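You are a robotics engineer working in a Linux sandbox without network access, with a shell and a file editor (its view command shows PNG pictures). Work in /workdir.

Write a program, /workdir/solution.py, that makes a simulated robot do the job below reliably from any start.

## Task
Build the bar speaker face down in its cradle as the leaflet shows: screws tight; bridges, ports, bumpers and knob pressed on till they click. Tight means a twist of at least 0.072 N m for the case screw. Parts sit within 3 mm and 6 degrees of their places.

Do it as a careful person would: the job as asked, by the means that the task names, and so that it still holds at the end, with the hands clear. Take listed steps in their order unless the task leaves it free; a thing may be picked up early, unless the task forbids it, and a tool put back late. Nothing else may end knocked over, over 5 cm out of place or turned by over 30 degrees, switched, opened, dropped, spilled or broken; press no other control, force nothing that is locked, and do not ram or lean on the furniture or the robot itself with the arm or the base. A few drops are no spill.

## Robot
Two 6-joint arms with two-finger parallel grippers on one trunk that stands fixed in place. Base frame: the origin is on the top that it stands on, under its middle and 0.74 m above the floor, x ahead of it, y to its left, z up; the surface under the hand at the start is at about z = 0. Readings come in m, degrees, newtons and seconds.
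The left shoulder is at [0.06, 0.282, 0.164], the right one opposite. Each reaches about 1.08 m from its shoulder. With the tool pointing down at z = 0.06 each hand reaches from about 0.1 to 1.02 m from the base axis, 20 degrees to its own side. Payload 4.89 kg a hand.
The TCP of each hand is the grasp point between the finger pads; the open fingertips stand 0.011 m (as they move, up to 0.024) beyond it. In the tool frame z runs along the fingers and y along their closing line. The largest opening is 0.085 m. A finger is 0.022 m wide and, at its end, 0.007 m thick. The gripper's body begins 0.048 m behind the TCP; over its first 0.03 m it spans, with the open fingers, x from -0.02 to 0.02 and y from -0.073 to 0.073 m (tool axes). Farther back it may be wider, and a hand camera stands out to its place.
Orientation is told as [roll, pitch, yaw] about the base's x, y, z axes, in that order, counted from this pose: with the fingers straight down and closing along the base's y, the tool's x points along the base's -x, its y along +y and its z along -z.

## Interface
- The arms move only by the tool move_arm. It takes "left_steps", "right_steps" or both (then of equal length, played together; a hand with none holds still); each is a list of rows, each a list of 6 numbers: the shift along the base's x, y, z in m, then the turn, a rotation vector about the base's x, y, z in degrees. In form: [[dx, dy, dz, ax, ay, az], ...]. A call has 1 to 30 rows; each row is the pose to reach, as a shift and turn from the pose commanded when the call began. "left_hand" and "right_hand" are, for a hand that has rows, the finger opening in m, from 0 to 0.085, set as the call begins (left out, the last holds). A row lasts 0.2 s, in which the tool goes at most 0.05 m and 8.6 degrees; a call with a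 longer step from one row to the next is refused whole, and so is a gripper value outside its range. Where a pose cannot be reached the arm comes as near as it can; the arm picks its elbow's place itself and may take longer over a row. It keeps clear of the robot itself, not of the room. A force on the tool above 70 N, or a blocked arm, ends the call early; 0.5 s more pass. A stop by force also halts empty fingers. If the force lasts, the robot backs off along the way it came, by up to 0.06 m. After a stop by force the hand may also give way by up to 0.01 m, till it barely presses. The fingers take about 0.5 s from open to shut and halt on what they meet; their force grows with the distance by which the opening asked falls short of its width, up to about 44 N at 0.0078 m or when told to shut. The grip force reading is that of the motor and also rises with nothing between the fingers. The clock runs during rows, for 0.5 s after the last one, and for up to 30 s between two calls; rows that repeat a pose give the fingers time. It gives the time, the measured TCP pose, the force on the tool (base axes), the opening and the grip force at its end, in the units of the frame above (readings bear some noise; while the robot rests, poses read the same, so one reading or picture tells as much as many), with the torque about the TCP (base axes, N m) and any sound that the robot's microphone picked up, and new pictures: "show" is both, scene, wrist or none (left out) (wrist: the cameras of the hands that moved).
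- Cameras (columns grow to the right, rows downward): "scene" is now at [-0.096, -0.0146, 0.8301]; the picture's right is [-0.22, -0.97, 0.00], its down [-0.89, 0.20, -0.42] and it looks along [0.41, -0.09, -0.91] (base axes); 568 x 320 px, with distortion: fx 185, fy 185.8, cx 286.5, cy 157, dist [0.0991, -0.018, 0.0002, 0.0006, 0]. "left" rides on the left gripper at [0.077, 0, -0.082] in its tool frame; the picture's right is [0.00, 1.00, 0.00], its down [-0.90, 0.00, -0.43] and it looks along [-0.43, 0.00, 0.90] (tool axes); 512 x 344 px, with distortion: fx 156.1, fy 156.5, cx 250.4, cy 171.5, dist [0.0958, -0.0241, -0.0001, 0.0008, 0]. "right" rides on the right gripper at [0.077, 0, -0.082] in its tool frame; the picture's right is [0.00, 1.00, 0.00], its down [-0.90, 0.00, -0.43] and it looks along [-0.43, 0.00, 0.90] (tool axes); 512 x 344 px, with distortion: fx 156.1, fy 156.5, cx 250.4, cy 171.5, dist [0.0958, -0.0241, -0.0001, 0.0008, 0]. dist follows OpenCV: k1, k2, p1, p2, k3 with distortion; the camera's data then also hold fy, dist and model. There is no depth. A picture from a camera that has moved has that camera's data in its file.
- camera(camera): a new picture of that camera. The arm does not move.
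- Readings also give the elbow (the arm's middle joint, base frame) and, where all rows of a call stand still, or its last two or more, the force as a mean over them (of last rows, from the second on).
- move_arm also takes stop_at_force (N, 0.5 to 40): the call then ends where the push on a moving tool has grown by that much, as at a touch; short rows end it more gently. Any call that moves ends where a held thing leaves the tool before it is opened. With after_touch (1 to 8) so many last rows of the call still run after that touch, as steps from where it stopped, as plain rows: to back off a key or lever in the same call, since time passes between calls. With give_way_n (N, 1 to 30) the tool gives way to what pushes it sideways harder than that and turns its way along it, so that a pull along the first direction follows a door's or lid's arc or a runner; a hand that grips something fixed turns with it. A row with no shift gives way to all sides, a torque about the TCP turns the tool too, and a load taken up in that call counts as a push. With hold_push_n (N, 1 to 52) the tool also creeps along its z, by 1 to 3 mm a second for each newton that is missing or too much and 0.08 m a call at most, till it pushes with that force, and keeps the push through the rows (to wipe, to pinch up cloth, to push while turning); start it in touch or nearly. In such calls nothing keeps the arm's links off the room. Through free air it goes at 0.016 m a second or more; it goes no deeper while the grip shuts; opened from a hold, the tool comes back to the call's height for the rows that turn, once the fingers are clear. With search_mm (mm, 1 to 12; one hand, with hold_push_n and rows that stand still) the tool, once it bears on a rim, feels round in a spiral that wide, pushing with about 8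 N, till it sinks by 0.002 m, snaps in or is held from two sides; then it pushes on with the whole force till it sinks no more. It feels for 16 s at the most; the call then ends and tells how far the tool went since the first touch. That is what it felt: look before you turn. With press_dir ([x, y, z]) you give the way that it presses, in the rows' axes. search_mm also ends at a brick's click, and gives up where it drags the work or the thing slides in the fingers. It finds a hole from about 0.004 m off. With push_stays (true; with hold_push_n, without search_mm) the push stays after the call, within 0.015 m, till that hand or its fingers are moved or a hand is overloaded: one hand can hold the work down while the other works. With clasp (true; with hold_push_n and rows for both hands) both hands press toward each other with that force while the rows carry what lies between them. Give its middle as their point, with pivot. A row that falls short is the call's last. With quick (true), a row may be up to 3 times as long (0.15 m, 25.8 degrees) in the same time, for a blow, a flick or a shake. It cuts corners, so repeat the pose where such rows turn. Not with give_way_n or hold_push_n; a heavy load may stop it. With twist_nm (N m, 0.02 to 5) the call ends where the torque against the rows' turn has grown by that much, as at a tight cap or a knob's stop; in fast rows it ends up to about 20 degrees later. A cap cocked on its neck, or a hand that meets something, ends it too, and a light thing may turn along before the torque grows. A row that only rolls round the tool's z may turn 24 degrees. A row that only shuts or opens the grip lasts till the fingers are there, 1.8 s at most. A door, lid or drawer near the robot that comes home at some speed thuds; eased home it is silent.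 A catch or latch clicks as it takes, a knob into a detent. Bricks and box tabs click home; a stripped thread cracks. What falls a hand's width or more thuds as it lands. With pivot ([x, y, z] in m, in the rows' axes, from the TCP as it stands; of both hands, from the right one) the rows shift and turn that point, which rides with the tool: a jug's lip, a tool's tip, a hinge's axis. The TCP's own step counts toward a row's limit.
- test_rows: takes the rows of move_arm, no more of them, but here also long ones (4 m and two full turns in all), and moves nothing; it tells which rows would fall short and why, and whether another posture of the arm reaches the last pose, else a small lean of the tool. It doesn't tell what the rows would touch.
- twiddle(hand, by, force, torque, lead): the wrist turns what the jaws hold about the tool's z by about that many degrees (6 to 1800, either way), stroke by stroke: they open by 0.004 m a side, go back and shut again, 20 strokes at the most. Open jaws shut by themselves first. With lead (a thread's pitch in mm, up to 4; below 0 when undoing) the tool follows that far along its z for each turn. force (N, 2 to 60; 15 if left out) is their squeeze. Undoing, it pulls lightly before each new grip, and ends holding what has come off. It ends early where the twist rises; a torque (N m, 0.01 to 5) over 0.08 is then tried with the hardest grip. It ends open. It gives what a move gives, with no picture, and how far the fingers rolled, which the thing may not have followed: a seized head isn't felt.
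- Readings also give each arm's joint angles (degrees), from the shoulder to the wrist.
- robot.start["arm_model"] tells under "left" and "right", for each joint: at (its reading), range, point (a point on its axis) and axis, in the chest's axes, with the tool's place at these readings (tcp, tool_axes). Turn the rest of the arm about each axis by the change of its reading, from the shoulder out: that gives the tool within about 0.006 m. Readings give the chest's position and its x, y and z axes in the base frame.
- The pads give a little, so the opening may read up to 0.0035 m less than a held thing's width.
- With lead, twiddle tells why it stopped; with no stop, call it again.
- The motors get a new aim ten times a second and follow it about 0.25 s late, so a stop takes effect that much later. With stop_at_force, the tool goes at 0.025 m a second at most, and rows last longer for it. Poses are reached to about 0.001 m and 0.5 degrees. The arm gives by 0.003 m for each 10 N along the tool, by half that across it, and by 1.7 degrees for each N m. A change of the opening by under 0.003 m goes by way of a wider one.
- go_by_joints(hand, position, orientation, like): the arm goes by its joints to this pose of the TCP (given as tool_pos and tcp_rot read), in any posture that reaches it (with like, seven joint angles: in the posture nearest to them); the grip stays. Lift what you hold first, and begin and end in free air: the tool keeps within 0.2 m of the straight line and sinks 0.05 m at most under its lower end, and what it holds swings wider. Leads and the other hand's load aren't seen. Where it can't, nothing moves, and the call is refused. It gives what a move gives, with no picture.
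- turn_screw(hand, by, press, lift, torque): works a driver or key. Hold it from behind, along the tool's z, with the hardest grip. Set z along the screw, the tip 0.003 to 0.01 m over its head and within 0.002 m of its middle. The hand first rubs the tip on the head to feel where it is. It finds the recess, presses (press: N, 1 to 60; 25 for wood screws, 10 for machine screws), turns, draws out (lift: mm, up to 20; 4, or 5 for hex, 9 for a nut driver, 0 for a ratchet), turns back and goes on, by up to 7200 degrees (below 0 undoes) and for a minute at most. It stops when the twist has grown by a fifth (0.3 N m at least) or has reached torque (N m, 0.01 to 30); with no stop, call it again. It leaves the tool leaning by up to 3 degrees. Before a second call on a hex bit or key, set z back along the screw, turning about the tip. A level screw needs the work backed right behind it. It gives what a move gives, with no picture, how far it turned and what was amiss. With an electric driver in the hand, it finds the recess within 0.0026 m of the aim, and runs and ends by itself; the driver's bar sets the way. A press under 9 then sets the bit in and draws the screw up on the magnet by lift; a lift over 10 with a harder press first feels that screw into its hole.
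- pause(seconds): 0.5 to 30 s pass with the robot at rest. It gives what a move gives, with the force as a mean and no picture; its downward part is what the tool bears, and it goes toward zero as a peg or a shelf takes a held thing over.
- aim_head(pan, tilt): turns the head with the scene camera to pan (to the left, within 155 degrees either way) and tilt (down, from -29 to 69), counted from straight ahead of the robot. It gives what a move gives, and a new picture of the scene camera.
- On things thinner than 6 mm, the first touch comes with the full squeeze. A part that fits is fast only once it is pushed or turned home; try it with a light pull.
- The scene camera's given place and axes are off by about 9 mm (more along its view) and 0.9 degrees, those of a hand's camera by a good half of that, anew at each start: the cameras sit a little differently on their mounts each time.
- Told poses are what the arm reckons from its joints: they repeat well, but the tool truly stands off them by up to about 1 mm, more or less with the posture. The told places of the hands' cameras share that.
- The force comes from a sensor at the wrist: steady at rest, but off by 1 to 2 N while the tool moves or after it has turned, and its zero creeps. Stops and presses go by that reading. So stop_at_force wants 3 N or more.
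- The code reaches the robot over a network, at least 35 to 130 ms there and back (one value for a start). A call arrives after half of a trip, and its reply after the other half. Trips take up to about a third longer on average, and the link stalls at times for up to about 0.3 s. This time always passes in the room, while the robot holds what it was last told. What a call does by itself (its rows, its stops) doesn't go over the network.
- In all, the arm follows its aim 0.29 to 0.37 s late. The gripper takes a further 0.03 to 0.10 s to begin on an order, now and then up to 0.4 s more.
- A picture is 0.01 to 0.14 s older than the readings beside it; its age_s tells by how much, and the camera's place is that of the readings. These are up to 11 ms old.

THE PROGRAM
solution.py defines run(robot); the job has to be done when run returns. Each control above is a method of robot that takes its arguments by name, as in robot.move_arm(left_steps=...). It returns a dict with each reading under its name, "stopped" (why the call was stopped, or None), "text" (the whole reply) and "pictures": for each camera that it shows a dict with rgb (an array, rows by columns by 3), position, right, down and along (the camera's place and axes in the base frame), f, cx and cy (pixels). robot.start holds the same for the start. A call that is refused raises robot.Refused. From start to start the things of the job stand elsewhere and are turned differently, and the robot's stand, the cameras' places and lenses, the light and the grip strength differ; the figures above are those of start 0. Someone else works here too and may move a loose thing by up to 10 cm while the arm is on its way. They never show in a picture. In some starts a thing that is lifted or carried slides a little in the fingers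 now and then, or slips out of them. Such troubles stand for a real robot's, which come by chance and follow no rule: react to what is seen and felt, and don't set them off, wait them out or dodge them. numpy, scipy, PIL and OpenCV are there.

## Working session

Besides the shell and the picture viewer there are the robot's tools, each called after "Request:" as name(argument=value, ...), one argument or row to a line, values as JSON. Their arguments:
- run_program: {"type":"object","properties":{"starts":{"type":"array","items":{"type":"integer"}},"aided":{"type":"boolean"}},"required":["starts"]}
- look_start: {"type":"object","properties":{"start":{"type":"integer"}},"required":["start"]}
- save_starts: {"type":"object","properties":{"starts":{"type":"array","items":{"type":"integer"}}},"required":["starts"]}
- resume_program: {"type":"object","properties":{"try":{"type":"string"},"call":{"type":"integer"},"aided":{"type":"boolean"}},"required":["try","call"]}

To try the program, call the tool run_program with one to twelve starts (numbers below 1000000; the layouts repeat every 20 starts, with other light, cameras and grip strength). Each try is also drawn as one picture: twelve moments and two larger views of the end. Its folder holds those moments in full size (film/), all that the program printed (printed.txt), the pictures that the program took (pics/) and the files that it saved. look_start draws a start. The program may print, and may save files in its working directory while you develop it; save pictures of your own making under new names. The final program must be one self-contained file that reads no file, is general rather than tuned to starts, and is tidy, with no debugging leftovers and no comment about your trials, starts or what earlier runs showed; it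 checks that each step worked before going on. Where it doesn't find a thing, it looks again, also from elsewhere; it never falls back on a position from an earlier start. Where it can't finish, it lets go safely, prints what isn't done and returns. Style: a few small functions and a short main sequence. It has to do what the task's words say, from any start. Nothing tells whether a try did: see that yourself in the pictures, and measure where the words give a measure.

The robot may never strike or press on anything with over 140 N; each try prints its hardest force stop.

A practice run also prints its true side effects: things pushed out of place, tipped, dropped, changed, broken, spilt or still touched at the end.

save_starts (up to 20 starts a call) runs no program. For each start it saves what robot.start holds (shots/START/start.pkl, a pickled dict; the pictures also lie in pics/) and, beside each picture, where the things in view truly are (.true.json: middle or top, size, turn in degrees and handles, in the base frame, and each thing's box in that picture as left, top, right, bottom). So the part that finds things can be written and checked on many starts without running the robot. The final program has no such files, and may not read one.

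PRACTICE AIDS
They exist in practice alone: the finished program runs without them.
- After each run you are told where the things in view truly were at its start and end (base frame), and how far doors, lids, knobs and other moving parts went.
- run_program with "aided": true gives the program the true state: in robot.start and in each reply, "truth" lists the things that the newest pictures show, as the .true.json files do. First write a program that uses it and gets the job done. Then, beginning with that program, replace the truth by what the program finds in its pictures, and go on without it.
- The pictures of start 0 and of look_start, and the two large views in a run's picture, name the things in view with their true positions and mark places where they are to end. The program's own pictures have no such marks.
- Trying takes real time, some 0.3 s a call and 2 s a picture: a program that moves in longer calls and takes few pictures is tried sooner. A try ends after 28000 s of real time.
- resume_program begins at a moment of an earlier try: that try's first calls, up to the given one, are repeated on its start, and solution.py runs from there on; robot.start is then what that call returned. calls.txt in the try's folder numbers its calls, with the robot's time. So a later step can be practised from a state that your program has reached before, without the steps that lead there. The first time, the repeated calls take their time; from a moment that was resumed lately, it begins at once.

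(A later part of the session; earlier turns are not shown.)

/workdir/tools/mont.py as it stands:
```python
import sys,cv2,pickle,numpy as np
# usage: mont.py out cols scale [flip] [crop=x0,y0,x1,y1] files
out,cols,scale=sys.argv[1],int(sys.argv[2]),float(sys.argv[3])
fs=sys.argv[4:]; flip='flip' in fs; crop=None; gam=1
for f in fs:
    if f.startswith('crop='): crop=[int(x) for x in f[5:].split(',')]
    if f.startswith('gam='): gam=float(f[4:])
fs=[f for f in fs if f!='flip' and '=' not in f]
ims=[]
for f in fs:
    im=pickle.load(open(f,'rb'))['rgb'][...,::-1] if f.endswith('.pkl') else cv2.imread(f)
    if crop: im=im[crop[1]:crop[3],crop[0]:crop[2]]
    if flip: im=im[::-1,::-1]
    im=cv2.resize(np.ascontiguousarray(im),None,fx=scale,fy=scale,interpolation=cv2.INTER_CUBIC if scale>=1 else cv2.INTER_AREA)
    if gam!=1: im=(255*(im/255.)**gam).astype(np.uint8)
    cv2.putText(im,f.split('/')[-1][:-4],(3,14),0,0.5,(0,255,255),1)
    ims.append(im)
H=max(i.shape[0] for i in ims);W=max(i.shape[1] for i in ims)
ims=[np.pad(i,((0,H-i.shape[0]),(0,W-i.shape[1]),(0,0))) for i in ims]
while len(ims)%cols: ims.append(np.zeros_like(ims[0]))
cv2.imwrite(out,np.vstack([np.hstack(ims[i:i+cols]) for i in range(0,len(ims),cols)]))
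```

View /workdir/v/a.png

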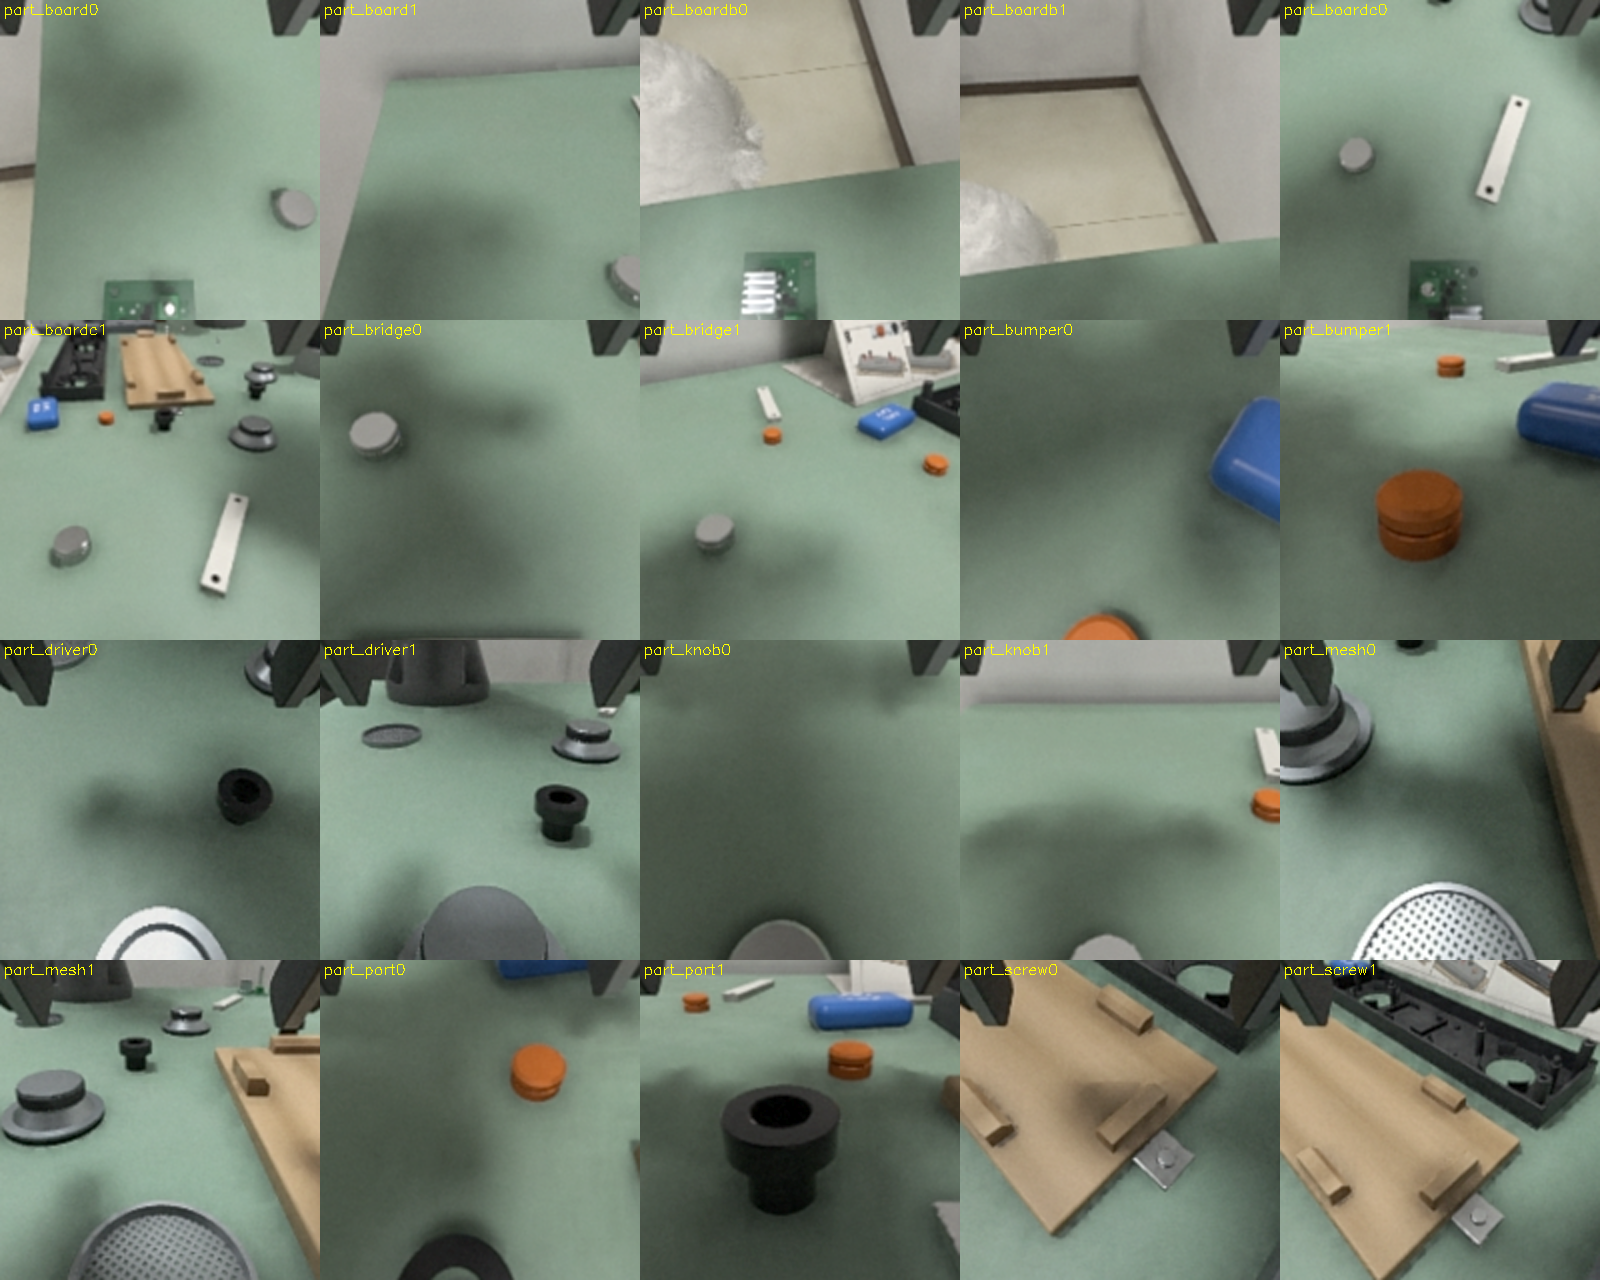

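```bash
cd /workdir && cat > tools/cv.py <<'EOF'
import numpy as np, cv2, pickle, glob
from scipy.spatial.transform import Rotation as Rot
def load(f): return pickle.load(open(f,'rb'))
class Cam:
    def __init__(s,p,cal=None):
        s.rgb=p['rgb']; s.p=p
        R=np.array([p['right'],p['down'],p['along']]).T
        u,_,vt=np.linalg.svd(R); R=u@vt
        s.R0=R; s.t0=np.array(p['position'],float)
        s.K=np.array([[p['f'],0,p['cx']],[0,p['fy'],p['cy']],[0,0,1]]); s.d=np.array(p['dist'],float)
        s.set(np.zeros(6) if cal is None else cal)
    def set(s,cal):
        s.t=s.t0+s.R0@cal[:3]; s.R=s.R0@Rot.from_rotvec(cal[3:6]).as_matrix()
    def proj(s,P):
        P=np.asarray(P,float); q=(P-s.t)@s.R
        x=q[...,0]/q[...,2]; y=q[...,1]/q[...,2]; r=x*x+y*y; k1,k2,p1,p2,k3=s.d
        g=1+k1*r+k2*r*r
        return np.stack([s.K[0,0]*(x*g+2*p1*x*y+p2*(r+2*x*x))+s.K[0,2], s.K[1,1]*(y*g+p1*(r+2*y*y)+2*p2*x*y)+s.K[1,2]],-1)
    def ray(s,uv):
        uv=np.asarray(uv,float).reshape(-1,1,2)
        n=cv2.undistortPointsIter(uv,s.K,s.d,None,None,(3,50,1e-9)).reshape(-1,2)
        return np.c_[n,np.ones(len(n))]@s.R.T
    def onz(s,uv,z):
        r=s.ray(uv); return s.t+r*((z-s.t[2])/r[:,2])[:,None]
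    def rect(s,c,yaw,w,h,z,res):
        a=np.radians(yaw); ex=np.array([np.cos(a),np.sin(a),0]); ey=np.array([-np.sin(a),np.cos(a),0])
        X,Y=np.meshgrid(np.arange(-w/2,w/2+1e-9,res),np.arange(h/2,-h/2-1e-9,-res))
        P=np.array([c[0],c[1],z])+X[...,None]*ex+Y[...,None]*ey
        uv=s.proj(P).astype(np.float32)
        return cv2.remap(s.rgb,uv[...,0],uv[...,1],cv2.INTER_CUBIC)
    def look(s,c,size,n):
        d=np.array(c)-s.t; d/=np.linalg.norm(d); ex=-s.R[:,0]; ex=ex-d*(ex@d); ex/=np.linalg.norm(ex); ey=np.cross(d,ex)
        X,Y=np.meshgrid(*[np.linspace(-size/2,size/2,n)]*2)
        uv=s.proj(np.array(c)+X[...,None]*ex+Y[...,None]*ey).astype(np.float32)
        return cv2.remap(s.rgb,uv[...,0],uv[...,1],cv2.INTER_CUBIC)
def mont(ims,cols,out,gam=1,names=None):
    H=max(i.shape[0] for i in ims);W=max(i.shape[1] for i in ims)
    ims=[np.pad((255*(i/255.)**gam).astype(np.uint8),((0,H-i.shape[0]),(0,W-i.shape[1]),(0,0))) for i in ims]
    if names:
        for i,n in zip(ims,names): cv2.putText(i,str(n),(3,14),0,0.5,(255,255,0),1)
    while len(ims)%cols: ims.append(np.zeros_like(ims[0]))
    cv2.imwrite(out,np.vstack([np.hstack(ims[i:i+cols]) for i in range(0,len(ims),cols)])[...,::-1])
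EOF
cat > /tmp/a.py <<'EOF'
import sys; sys.path.insert(0,'/workdir/tools')
from cv import *
T=dict(mesh=((0.181,-0.08,0.003),.07),driver=((0.12,0.016,0.012),.07),screw=((0.232,-0.308,0.012),.04),port=((0.31,0.165,0.011),.045),bumper=((0.381,0.138,0.006),.04),knob=((0.404,0.338,0.008),.045),bridge=((0.288,0.344,0.004),.11),board=((0.351,0.448,0.02),.09),boardb=((0.351,0.448,0.02),.09),boardc=((0.351,0.448,0.02),.09))
ims=[];ns=[]
for k,(c,s) in T.items():
    for j in (0,1):
        ims.append(Cam(load(f'runs/004_start0/part_{k}{j}.pkl')).look(c,s,300)); ns.append(k)
mont(ims,5,'v/a.png',0.7,ns)
EOF
python3 /tmp/a.py; python3 tools/mont.py v/b.png 3 1 runs/004_start0/cal_left0[0-5].pkl
```

```text
(no output)
```

View /workdir/v/a.png

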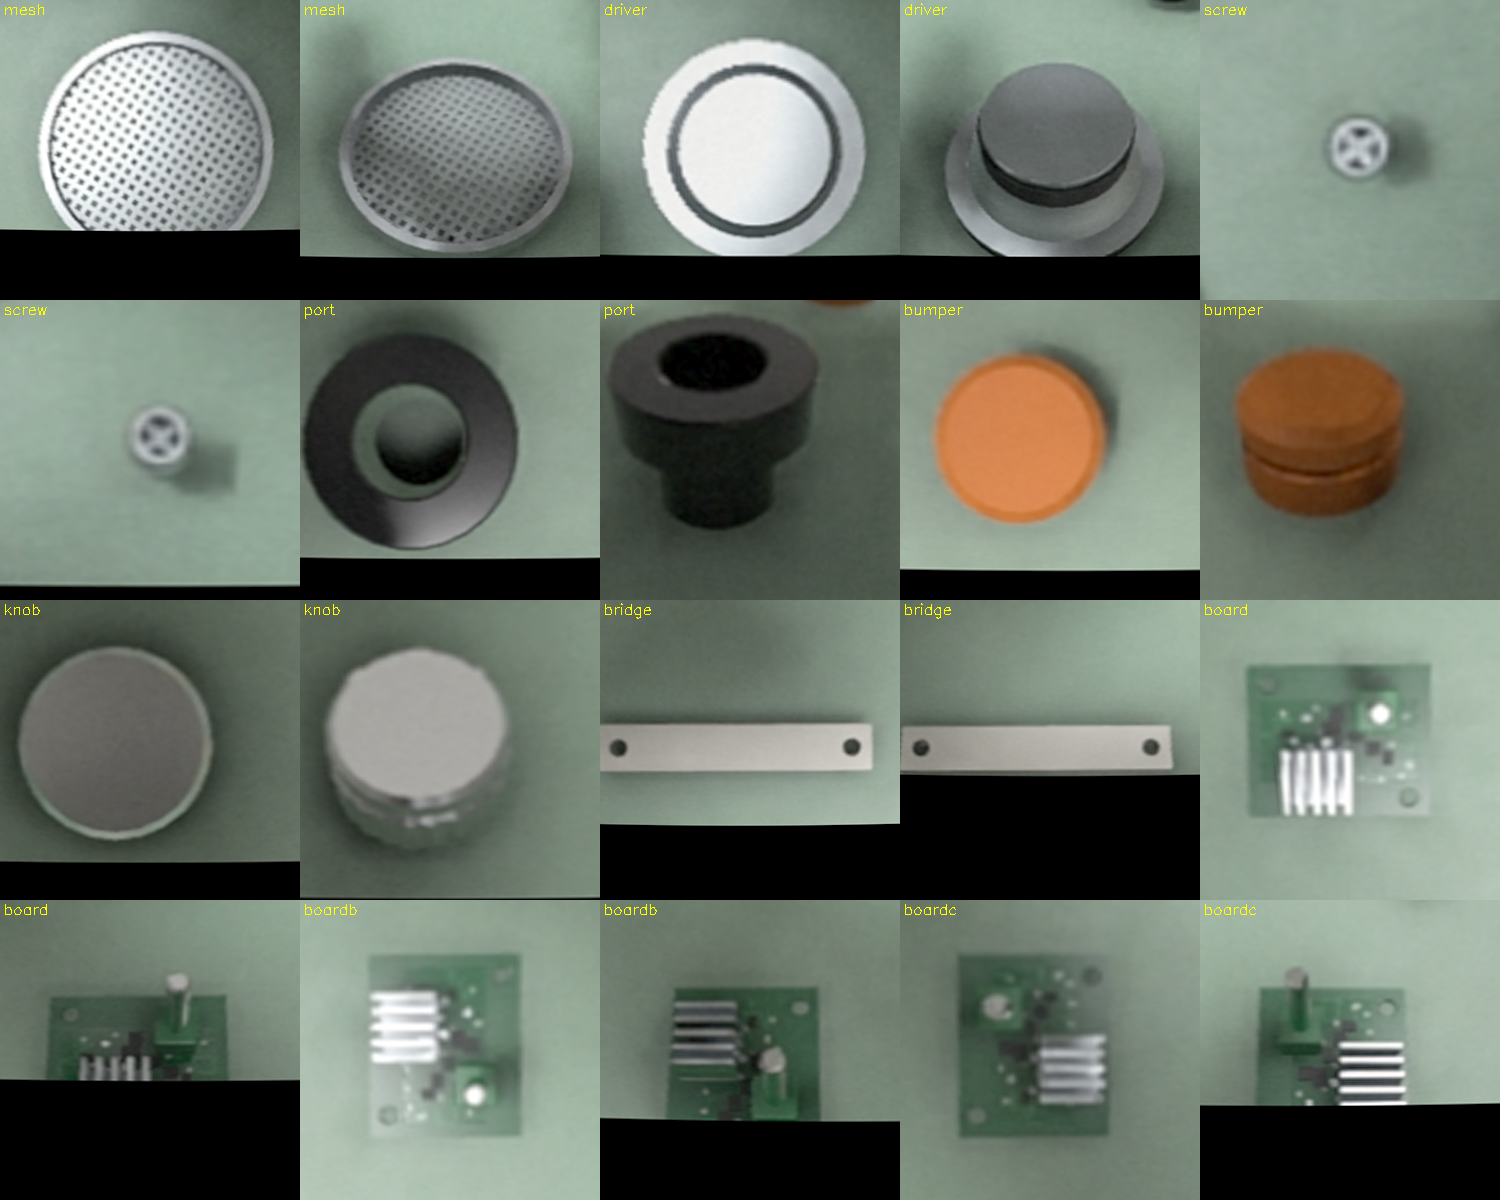

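View /workdir/v/b.png

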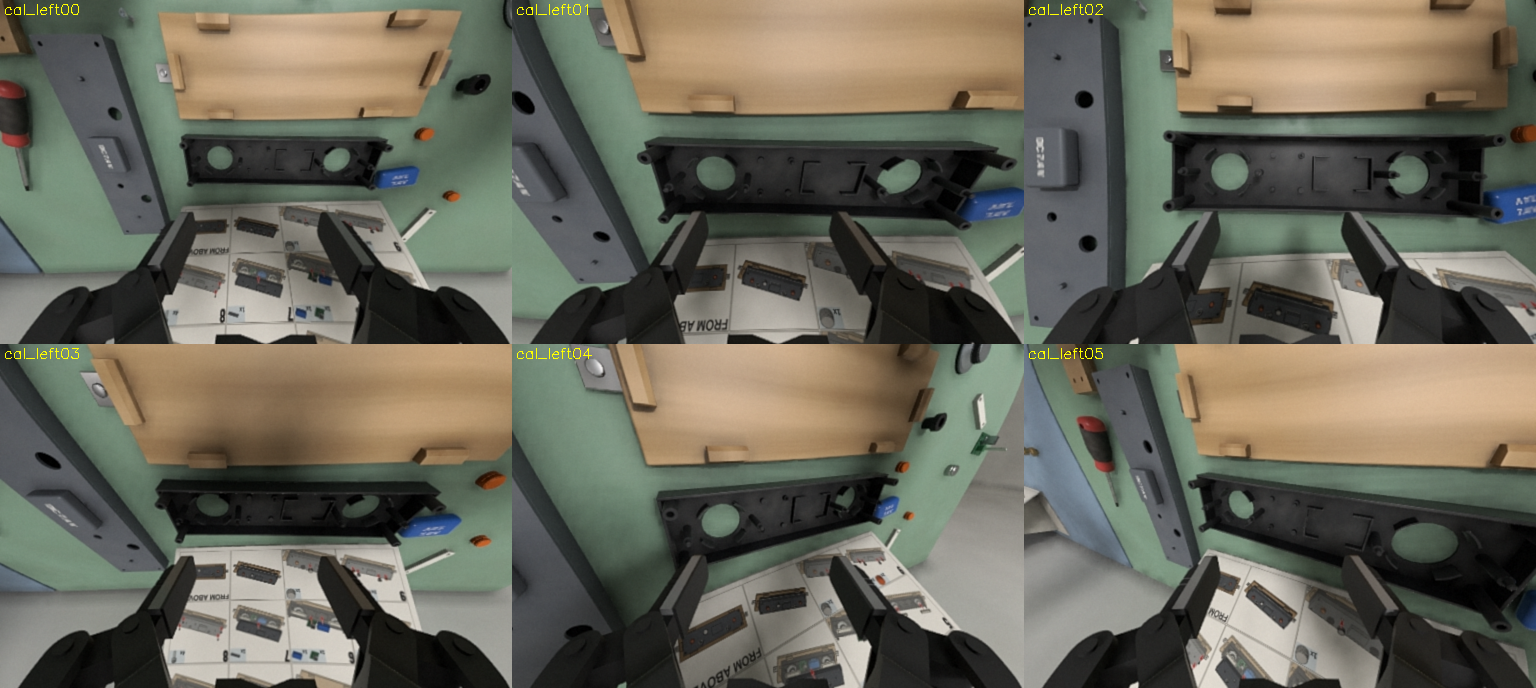

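```bash
cd /workdir && cat > /tmp/a.py <<'EOF'
import sys; sys.path.insert(0,'/workdir/tools')
from cv import *
from scipy.optimize import least_squares
sift=cv2.SIFT_create(contrastThreshold=0.02)
out={}
for h in ('right','left'):
    fs=sorted(glob.glob(f'runs/004_start0/cal_{h}*.pkl'))
    if h=='right': fs+=sorted(glob.glob(f'runs/004_start0/geo*.pkl'))
    cams=[Cam(load(f)) for f in fs]
    F=[]
    for c in cams:
        im=c.rect((0.4,-0.15),0,0.6,0.8,0.015,0.001)
        g=cv2.cvtColor(im,cv2.COLOR_RGB2GRAY)
        k,d=sift.detectAndCompute(g,None)
        P=np.array([[0.1+q.pt[0]*0.001-0.00025,0.25-q.pt[1]*0.001+0.00025,0.015] for q in k]); uv=c.proj(P)
        ok=(uv[:,1]<210)&(uv[:,1]>6)&(uv[:,0]>6)&(uv[:,0]<505)
        F.append((P[ok],uv[ok],d[ok]))
    M=[]
    for i in range(len(cams)):
        for j in range(i):
            D=np.linalg.norm(F[i][2][:,None]-F[j][2][None],axis=2)+1e4*(np.linalg.norm(F[i][0][:,None]-F[j][0][None],axis=2)>0.04)
            for a in range(len(D)):
                o=np.argsort(D[a])
                if D[a,o[0]]<200 and D[a,o[0]]<0.75*D[a,o[1]]: M.append((i,j,F[i][1][a],F[j][1][o[0]]))
    I=np.array([m[0] for m in M]);J=np.array([m[1] for m in M])
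    c=cams[0]
    A=c.ray([m[2] for m in M])@c.R; B=c.ray([m[3] for m in M])@c.R
    R0=np.array([c.R0 for c in cams]); t0=np.array([c.t0 for c in cams])
    def res(x):
        Q=Rot.from_rotvec(x[3:]).as_matrix(); t=t0+R0@x[:3]
        a=np.einsum('nij,nj->ni',R0[I],A@Q.T); b=np.einsum('nij,nj->ni',R0[J],B@Q.T)
        n=np.cross(a,b); n/=np.linalg.norm(n,axis=1)[:,None]
        return 1000*np.sum(n*(t[I]-t[J]),1)
    x=np.zeros(6)
    for sc in (3,1,0.3): x=least_squares(res,x,loss='cauchy',f_scale=sc,x_scale=0.01).x
    print(h,len(M),np.round(x[:3]*1000,2),np.round(np.degrees(x[3:]),3),np.median(abs(res(x))))
    out[h]=x
pickle.dump(out,open('dev/cal0.pkl','wb'))
g=lambda k:Cam(load(f'runs/004_start0/geo{k:02d}.pkl'),out['right'])
mont([g(k).rect((0.426,-0.1),-91,0.38,0.11,0.003,0.00025) for k in (0,1,2)],1,'v/a.png',0.5)
EOF
python3 /tmp/a.py
```

```text
right 2929 [ 1.24  2.28 -5.33] [-0.637 -0.07  -0.341] 2.8149742645940856
left 1099 [-4.2  -4.75  7.15] [-0.126  0.209  0.025] 1.4289615350064135
```

View /workdir/v/a.png

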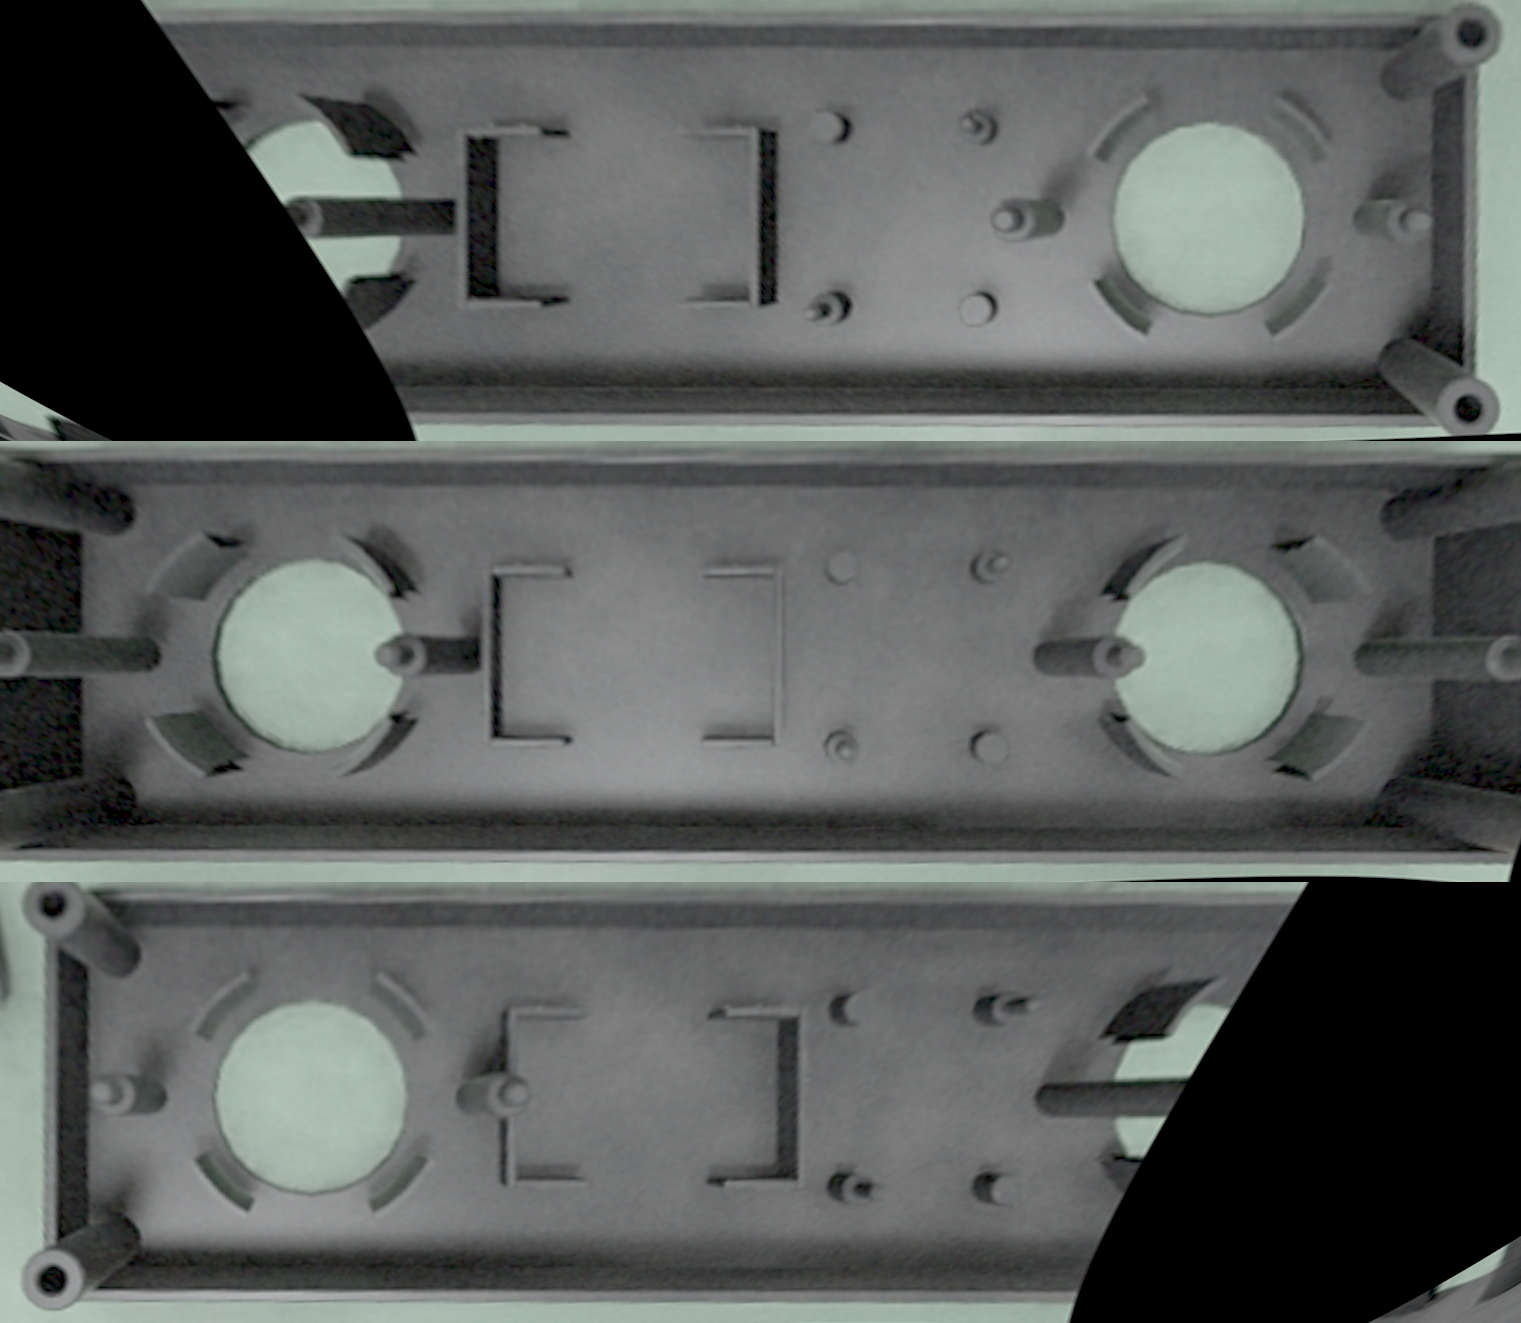

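```bash
cd /workdir && cat > /tmp/a.py <<'EOF'
import sys; sys.path.insert(0,'/workdir/tools')
from cv import *
out=load('dev/cal0.pkl')
g=lambda k:Cam(load(f'runs/004_start0/geo{k:02d}.pkl'),out['right'])
a=[g(k).rect((0.29,-0.1),-90,0.46,0.17,0.012,0.0004) for k in (11,13)]
b=[g(k).rect((0.424,-0.383),0,0.46,0.11,0.026,0.0004) for k in (9,7)]
mont([np.vstack(a+b)],1,'v/a.png',0.9)
EOF
python3 /tmp/a.py
```

```text
(no output)
```

View /workdir/v/a.png

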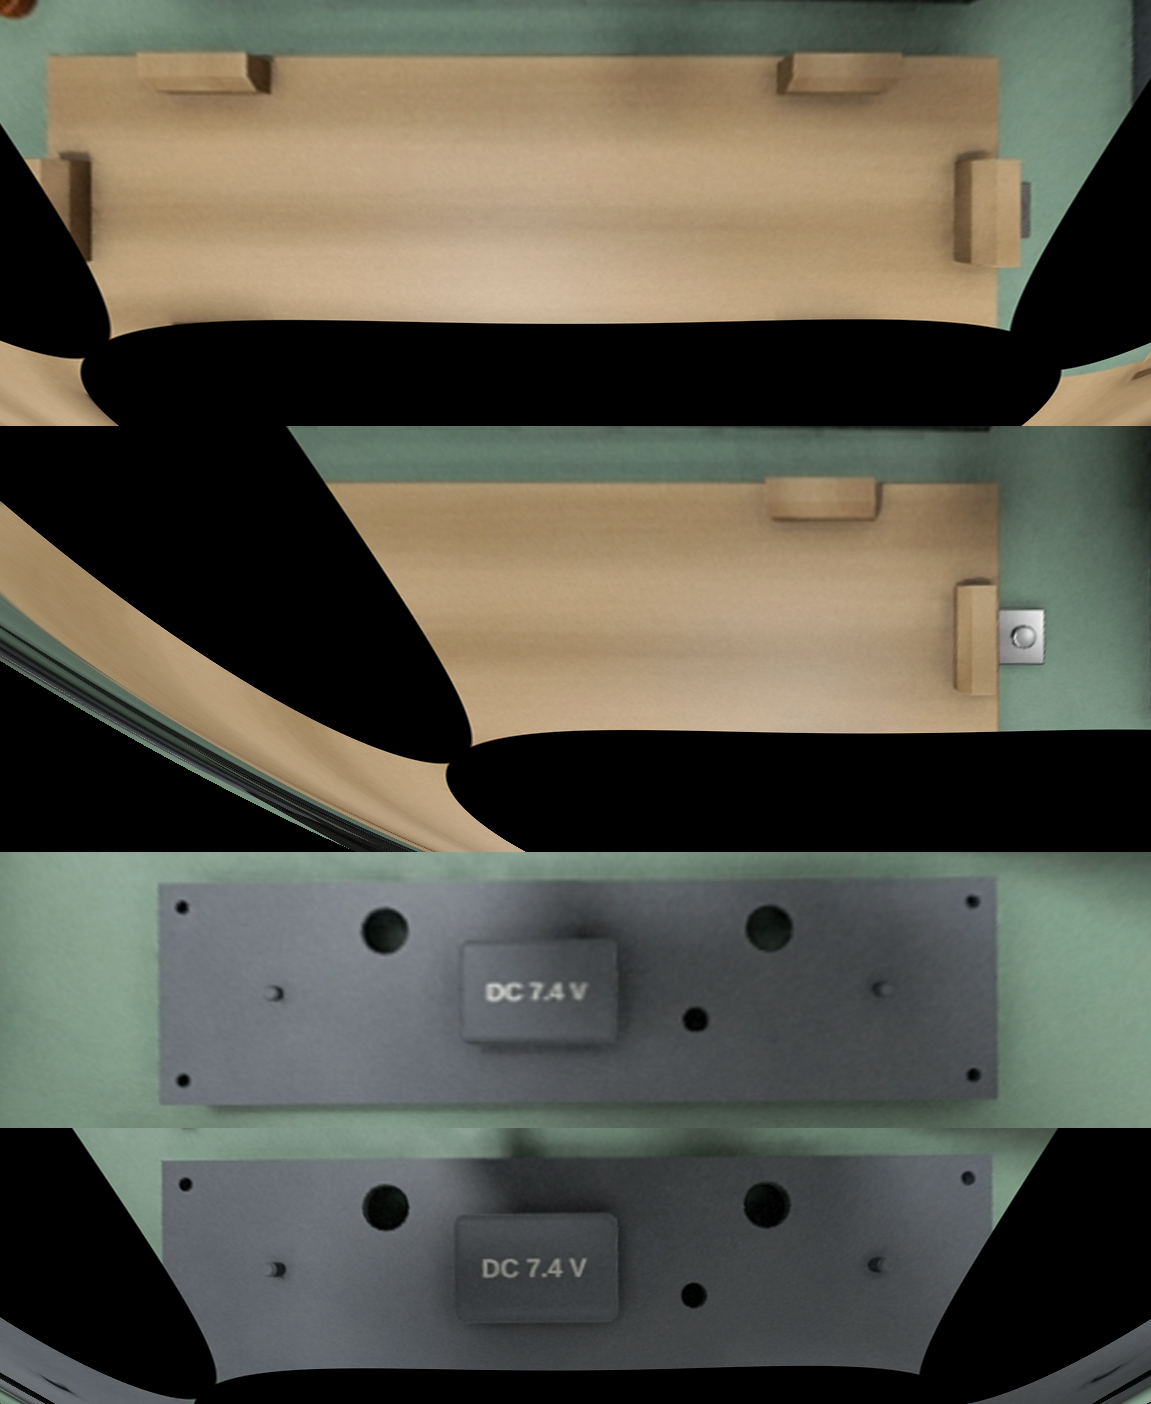

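```bash
cd /workdir && cat > tools/ef.py <<'EOF'
from cv import *
from scipy.ndimage import gaussian_filter1d
def circle(x,y,z,r,n=32):
    a=np.arange(n)*2*np.pi/n
    return np.c_[x+r*np.cos(a),y+r*np.sin(a),np.full(n,z),-np.sin(a),np.cos(a),np.zeros(n)]
def line(a,b,n):
    a=np.array(a,float);b=np.array(b,float); s=(np.arange(n)+1)/(n+1)
    return np.c_[a+s[:,None]*(b-a),np.tile((b-a)/np.linalg.norm(b-a),(n,1))]
def box(x,y,z,l,w,nl,nw):
    c=[(x-l/2,y-w/2,z),(x+l/2,y-w/2,z),(x+l/2,y+w/2,z),(x-l/2,y+w/2,z)]
    return np.vstack([line(c[i],c[(i+1)%4],(nl,nw)[i%2]) for i in range(4)])
def put(E,x,y,yaw):
    R=Rot.from_euler('z',yaw,degrees=True).as_matrix()
    return np.c_[E[:,:3]@R.T+[x,y,0],E[:,3:]@R.T]
def find(c,E,reach,pol,ch=(.3,.5,.2)):
    P=E[:,:3]/1000
    uv=c.proj(P); t=c.proj(P+1e-4*E[:,3:])-uv; t/=np.linalg.norm(t,axis=1)[:,None]
    n=np.c_[-t[:,1],t[:,0]]
    s=np.arange(-reach-2,reach+2.01,0.25)
    g=(c.rgb.astype(np.float32)@np.array(ch,np.float32))
    pr=0
    for k in (-0.7,0,0.7):
        q=(uv[:,None]+s[None,:,None]*n[:,None]+k*t[:,None]).astype(np.float32)
        pr=pr+cv2.remap(g,q[...,0],q[...,1],cv2.INTER_CUBIC)/3
    d=gaussian_filter1d(pr,2.4,axis=1,order=1)*4
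    d=np.where(pol[:,None]==0,abs(d),d*pol[:,None])
    i=np.argmax(d[:,8:-8],1)+8; r=np.arange(len(i))
    a,b,cc=d[r,i-1],d[r,i],d[r,i+1]
    off=s[i]+0.125*(a-cc)/np.minimum(a-2*b+cc,-1e-6)
    q=(P-c.t)@c.R
    ok=(b>=a)&(b>=cc)&(b>2)&(uv[:,0]>8)&(uv[:,0]<504)&(uv[:,1]>8)&(uv[:,1]<192)&(np.hypot(q[:,0],q[:,1])<1.6*q[:,2])
    return uv+np.where(ok,off,0)[:,None]*n,n,ok
def fit(cams,model,x0,reaches,free=None,verbose=True):
    x=dict(x0); keys=[k for k in x if free is None or free(k)]
    def setc(x):
        for c in cams:
            h=c.p['cam'][0]
            c.set(np.r_[[x[h+k]/1000 for k in ('tx','ty','tz')],np.radians([x[h+k] for k in ('rx','ry','rz')])])
            if h+'f' in x: c.K[0,0]=c.p['f']+x[h+'f']; c.K[1,1]=c.p['fy']+x[h+'fy']; c.K[0,2]=c.p['cx']+x[h+'cx']; c.K[1,2]=c.p['cy']+x[h+'cy']; c.d[0]=c.p['dist'][0]+x[h+'k1']/100; c.d[1]=c.p['dist'][1]+x[h+'k2']/100
    for reach in reaches:
        setc(x); E,pol,ch=model(x)
        obs=[]
        for c in cams:
            o=find(c,E,reach,pol); o2=find(c,E,reach,pol,(1,-0.6,0))
            obs.append([np.where(ch[:,None] if a.ndim>1 else ch,b,a) for a,b in zip(o,o2)])
        def res(x):
            setc(x); E=model(x)[0]
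            return np.concatenate([np.sum((c.proj(E[ok,:3]/1000)-q[ok])*n[ok],1) for c,(q,n,ok) in zip(cams,obs)])
        r=res(x); J=np.array([(res({**x,k:x[k]+0.01})-r)/0.01 for k in keys]).T
        d=np.zeros(len(keys))
        for _ in range(10):
            w=1/(1+((r+J@d)/(reach/8))**2)
            H=J.T@(J*w[:,None])+1e-3*np.eye(len(keys)); d=-np.linalg.solve(H,J.T@(w*r))
        for k,v in zip(keys,d): x[k]+=v
    r=res(x)
    if verbose: print(len(r),'med',np.median(abs(r)).round(3),' '.join(f'{k}={x[k]:.2f}' for k in keys))
    return x
EOF
cat > /tmp/a.py <<'EOF'
import sys; sys.path.insert(0,'/workdir/tools')
from ef import *
out=load('dev/cal0.pkl')
def model(x):
    L=[]
    L.append((put(box(0,0,x['cz'],x['cl'],x['cw'],60,24),x['cx'],x['cy'],x['ca']),-1,1))
    S=lambda E:put(E,x['sx'],x['sy'],x['sa'])
    for i in (-1,1):
        for j in (-1,1): L.append((S(circle(i*x['scx'],j*x['scy'],x['sz'],x['scr'],8)),1,0))
        L.append((S(circle(i*x['px'],x['py'],x['sz'],x['pr'],24)),1,0))
    L.append((S(circle(x['kx'],x['ky'],x['sz'],x['kr'],16)),1,0))
    H=lambda E:put(E,x['hx'],x['hy'],x['ha'])
    for i in (-1,1):
        for j in (-1,1): L.append((H(circle(i*x['bx'],j*x['by'],x['bz'],x['br'],8)),1,0))
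        L.append((H(circle(i*x['dx'],0,x['dz'],x['dr'],32)),1,0))
    return np.vstack([l[0] for l in L]),np.concatenate([np.full(len(l[0]),l[1]) for l in L]),np.concatenate([np.full(len(l[0]),l[2]>0) for l in L])
x0=dict(cz=12,cl=380,cw=130,cx=288,cy=-79,ca=-90,sx=424,sy=-383,sa=0.4,scx=161,scy=36,sz=22,scr=2.7,px=78,py=25,pr=9.5,kx=48,ky=-12,kr=5,hx=426,hy=-100,ha=-91.2,bx=161,by=36,bz=43,br=2.4,dx=112,dz=2,dr=23.5)
X={}
for h in ('right','left'):
    fs=sorted(glob.glob(f'runs/004_start0/cal_{h}*.pkl'))
    if h=='right': fs+=sorted(glob.glob(f'runs/004_start0/geo*.pkl'))
    cams=[Cam(load(f)) for f in fs]
    x=dict(x0); x.update({h[0]+k:v for k,v in zip(('tx','ty','tz','rx','ry','rz'),np.r_[out[h][:3]*1000,np.degrees(out[h][3:])])})
    x=fit(cams,model,x,[5,4,3,2,2,1.5,1.5])
    x.update({h[0]+k:0 for k in ('f','fy','cx','cy','k1','k2')})
    x=fit(cams,model,x,[2,1.5,1.5]); X[h]=x
pickle.dump(X,open('dev/x0.pkl','wb'))
EOF
python3 /tmp/a.py
```

```text
2367 med 0.199 cz=12.20 cl=379.35 cw=123.90 cx=290.62 cy=-79.51 ca=-90.05 sx=424.75 sy=-383.38 sa=0.39 scx=160.43 scy=35.22 sz=23.08 scr=2.68 px=78.11 py=24.99 pr=9.46 kx=47.87 ky=-12.01 kr=5.15 hx=427.70 hy=-99.60 ha=-91.09 bx=162.77 by=36.05 bz=43.13 br=4.00 dx=112.44 dz=0.92 dr=26.18 rtx=1.32 rty=2.73 rtz=-5.40 rrx=-0.54 rry=-0.10 rrz=-0.35
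2368 med 0.191 cz=12.27 cl=379.55 cw=124.06 cx=290.55 cy=-79.52 ca=-90.05 sx=424.75 sy=-383.48 sa=0.40 scx=160.44 scy=35.26 sz=23.19 scr=2.66 px=78.13 py=25.04 pr=9.46 kx=47.93 ky=-12.01 kr=5.15 hx=427.62 hy=-99.60 ha=-91.06 bx=162.76 by=35.91 bz=43.28 br=3.99 dx=112.47 dz=1.05 dr=26.22 rtx=1.17 rty=2.40 rtz=-5.20 rrx=-0.40 rry=-0.10 rrz=-0.36 rf=-0.33 rfy=-0.18 rcx=-0.19 rcy=-0.74 rk1=0.14 rk2=-0.06
1211 med 0.155 cz=10.35 cl=377.33 cw=132.67 cx=287.11 cy=-80.04 ca=-90.09 sx=424.97 sy=-382.89 sa=0.27 scx=159.70 scy=35.18 sz=20.66 scr=2.48 px=77.90 py=24.78 pr=9.23 kx=47.87 ky=-12.83 kr=4.46 hx=428.03 hy=-100.33 ha=-91.42 bx=161.41 by=35.87 bz=41.43 br=3.99 dx=111.30 dz=-2.34 dr=28.56 ltx=-4.22 lty=-5.30 ltz=7.11 lrx=-0.19 lry=0.19 lrz=0.01
1219 med 0.146 cz=10.32 cl=376.96 cw=132.39 cx=287.25 cy=-80.09 ca=-90.07 sx=424.97 sy=-382.70 sa=0.37 scx=159.77 scy=35.23 sz=20.65 scr=2.47 px=77.87 py=24.87 pr=9.23 kx=47.85 ky=-12.60 kr=4.47 hx=428.03 hy=-100.31 ha=-91.43 bx=161.55 by=35.71 bz=40.97 br=4.00 dx=111.59 dz=-3.07 dr=28.77 ltx=-4.53 lty=-5.46 ltz=7.65 lrx=-0.17 lry=0.16 lrz=-0.02 lf=-0.01 lfy=-0.10 lcx=-0.42 lcy=-0.14 lk1=-0.15 lk2=0.02
```

```bash
cd /workdir && sed -i "s/x\['dr'\],32)),1,0)/x['dr'],32)),-1,0)/; /x\['bx'\]/d; s/cw=130,cx=288/cw=130,cx=287.5/; s/\[5,4,3,2,2,1.5,1.5\]/[6,5,4,4,3,3,2,2,1.5,1.5]/" /tmp/a.py && cat >> /tmp/a.py <<'EOF'
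ims=[]
for h in X:
    x=X[h]
    for k in (0,2,6,7,9,10):
        c=Cam(load(f'runs/004_start0/cal_{h}{k:02d}.pkl'),out[h]); ims.append(c.rect((.288,-.08),-90,.44,.18,.012,.0008))
mont(ims,3,'v/a.png')
EOF
python3 /tmp/a.py
```

```text
2616 med 0.173 cz=12.10 cl=379.40 cw=123.90 cx=290.60 cy=-79.51 ca=-90.04 sx=424.73 sy=-383.42 sa=0.39 scx=160.45 scy=35.22 sz=22.97 scr=2.68 px=78.11 py=25.00 pr=9.45 kx=47.87 ky=-12.01 kr=5.15 hx=427.04 hy=-99.89 ha=-91.17 bx=161.00 by=36.00 bz=43.00 br=2.40 dx=112.22 dz=2.10 dr=23.61 rtx=1.34 rty=2.62 rtz=-5.35 rrx=-0.55 rry=-0.10 rrz=-0.36
2619 med 0.167 cz=12.12 cl=379.50 cw=124.03 cx=290.53 cy=-79.54 ca=-90.03 sx=424.73 sy=-383.51 sa=0.41 scx=160.41 scy=35.26 sz=23.03 scr=2.65 px=78.13 py=25.03 pr=9.47 kx=47.94 ky=-12.00 kr=5.15 hx=427.05 hy=-99.86 ha=-91.16 bx=161.00 by=36.00 bz=43.00 br=2.40 dx=112.21 dz=2.24 dr=23.62 rtx=1.17 rty=2.37 rtz=-4.99 rrx=-0.48 rry=-0.11 rrz=-0.37 rf=-0.33 rfy=-0.22 rcx=-0.23 rcy=-0.44 rk1=-0.05 rk2=0.00
1417 med 0.138 cz=10.34 cl=377.87 cw=132.87 cx=287.06 cy=-79.73 ca=-90.11 sx=425.10 sy=-383.00 sa=0.09 scx=159.91 scy=35.03 sz=20.62 scr=2.49 px=78.16 py=24.88 pr=9.21 kx=47.47 ky=-12.15 kr=4.45 hx=427.58 hy=-100.31 ha=-91.31 bx=161.00 by=36.00 bz=43.00 br=2.40 dx=111.86 dz=-0.06 dr=23.57 ltx=-4.57 lty=-5.22 ltz=7.10 lrx=-0.18 lry=0.27 lrz=0.06
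1417 med 0.128 cz=10.36 cl=378.42 cw=132.88 cx=286.98 cy=-79.59 ca=-90.08 sx=425.20 sy=-383.44 sa=0.15 scx=160.35 scy=35.21 sz=20.78 scr=2.50 px=78.42 py=24.93 pr=9.24 kx=47.62 ky=-12.36 kr=4.47 hx=427.58 hy=-100.08 ha=-91.28 bx=161.00 by=36.00 bz=43.00 br=2.40 dx=112.03 dz=-0.10 dr=23.61 ltx=-4.94 lty=-5.40 ltz=7.72 lrx=-0.25 lry=0.21 lrz=0.03 lf=-0.53 lfy=-0.52 lcx=-0.55 lcy=0.07 lk1=-0.42 lk2=0.11
```

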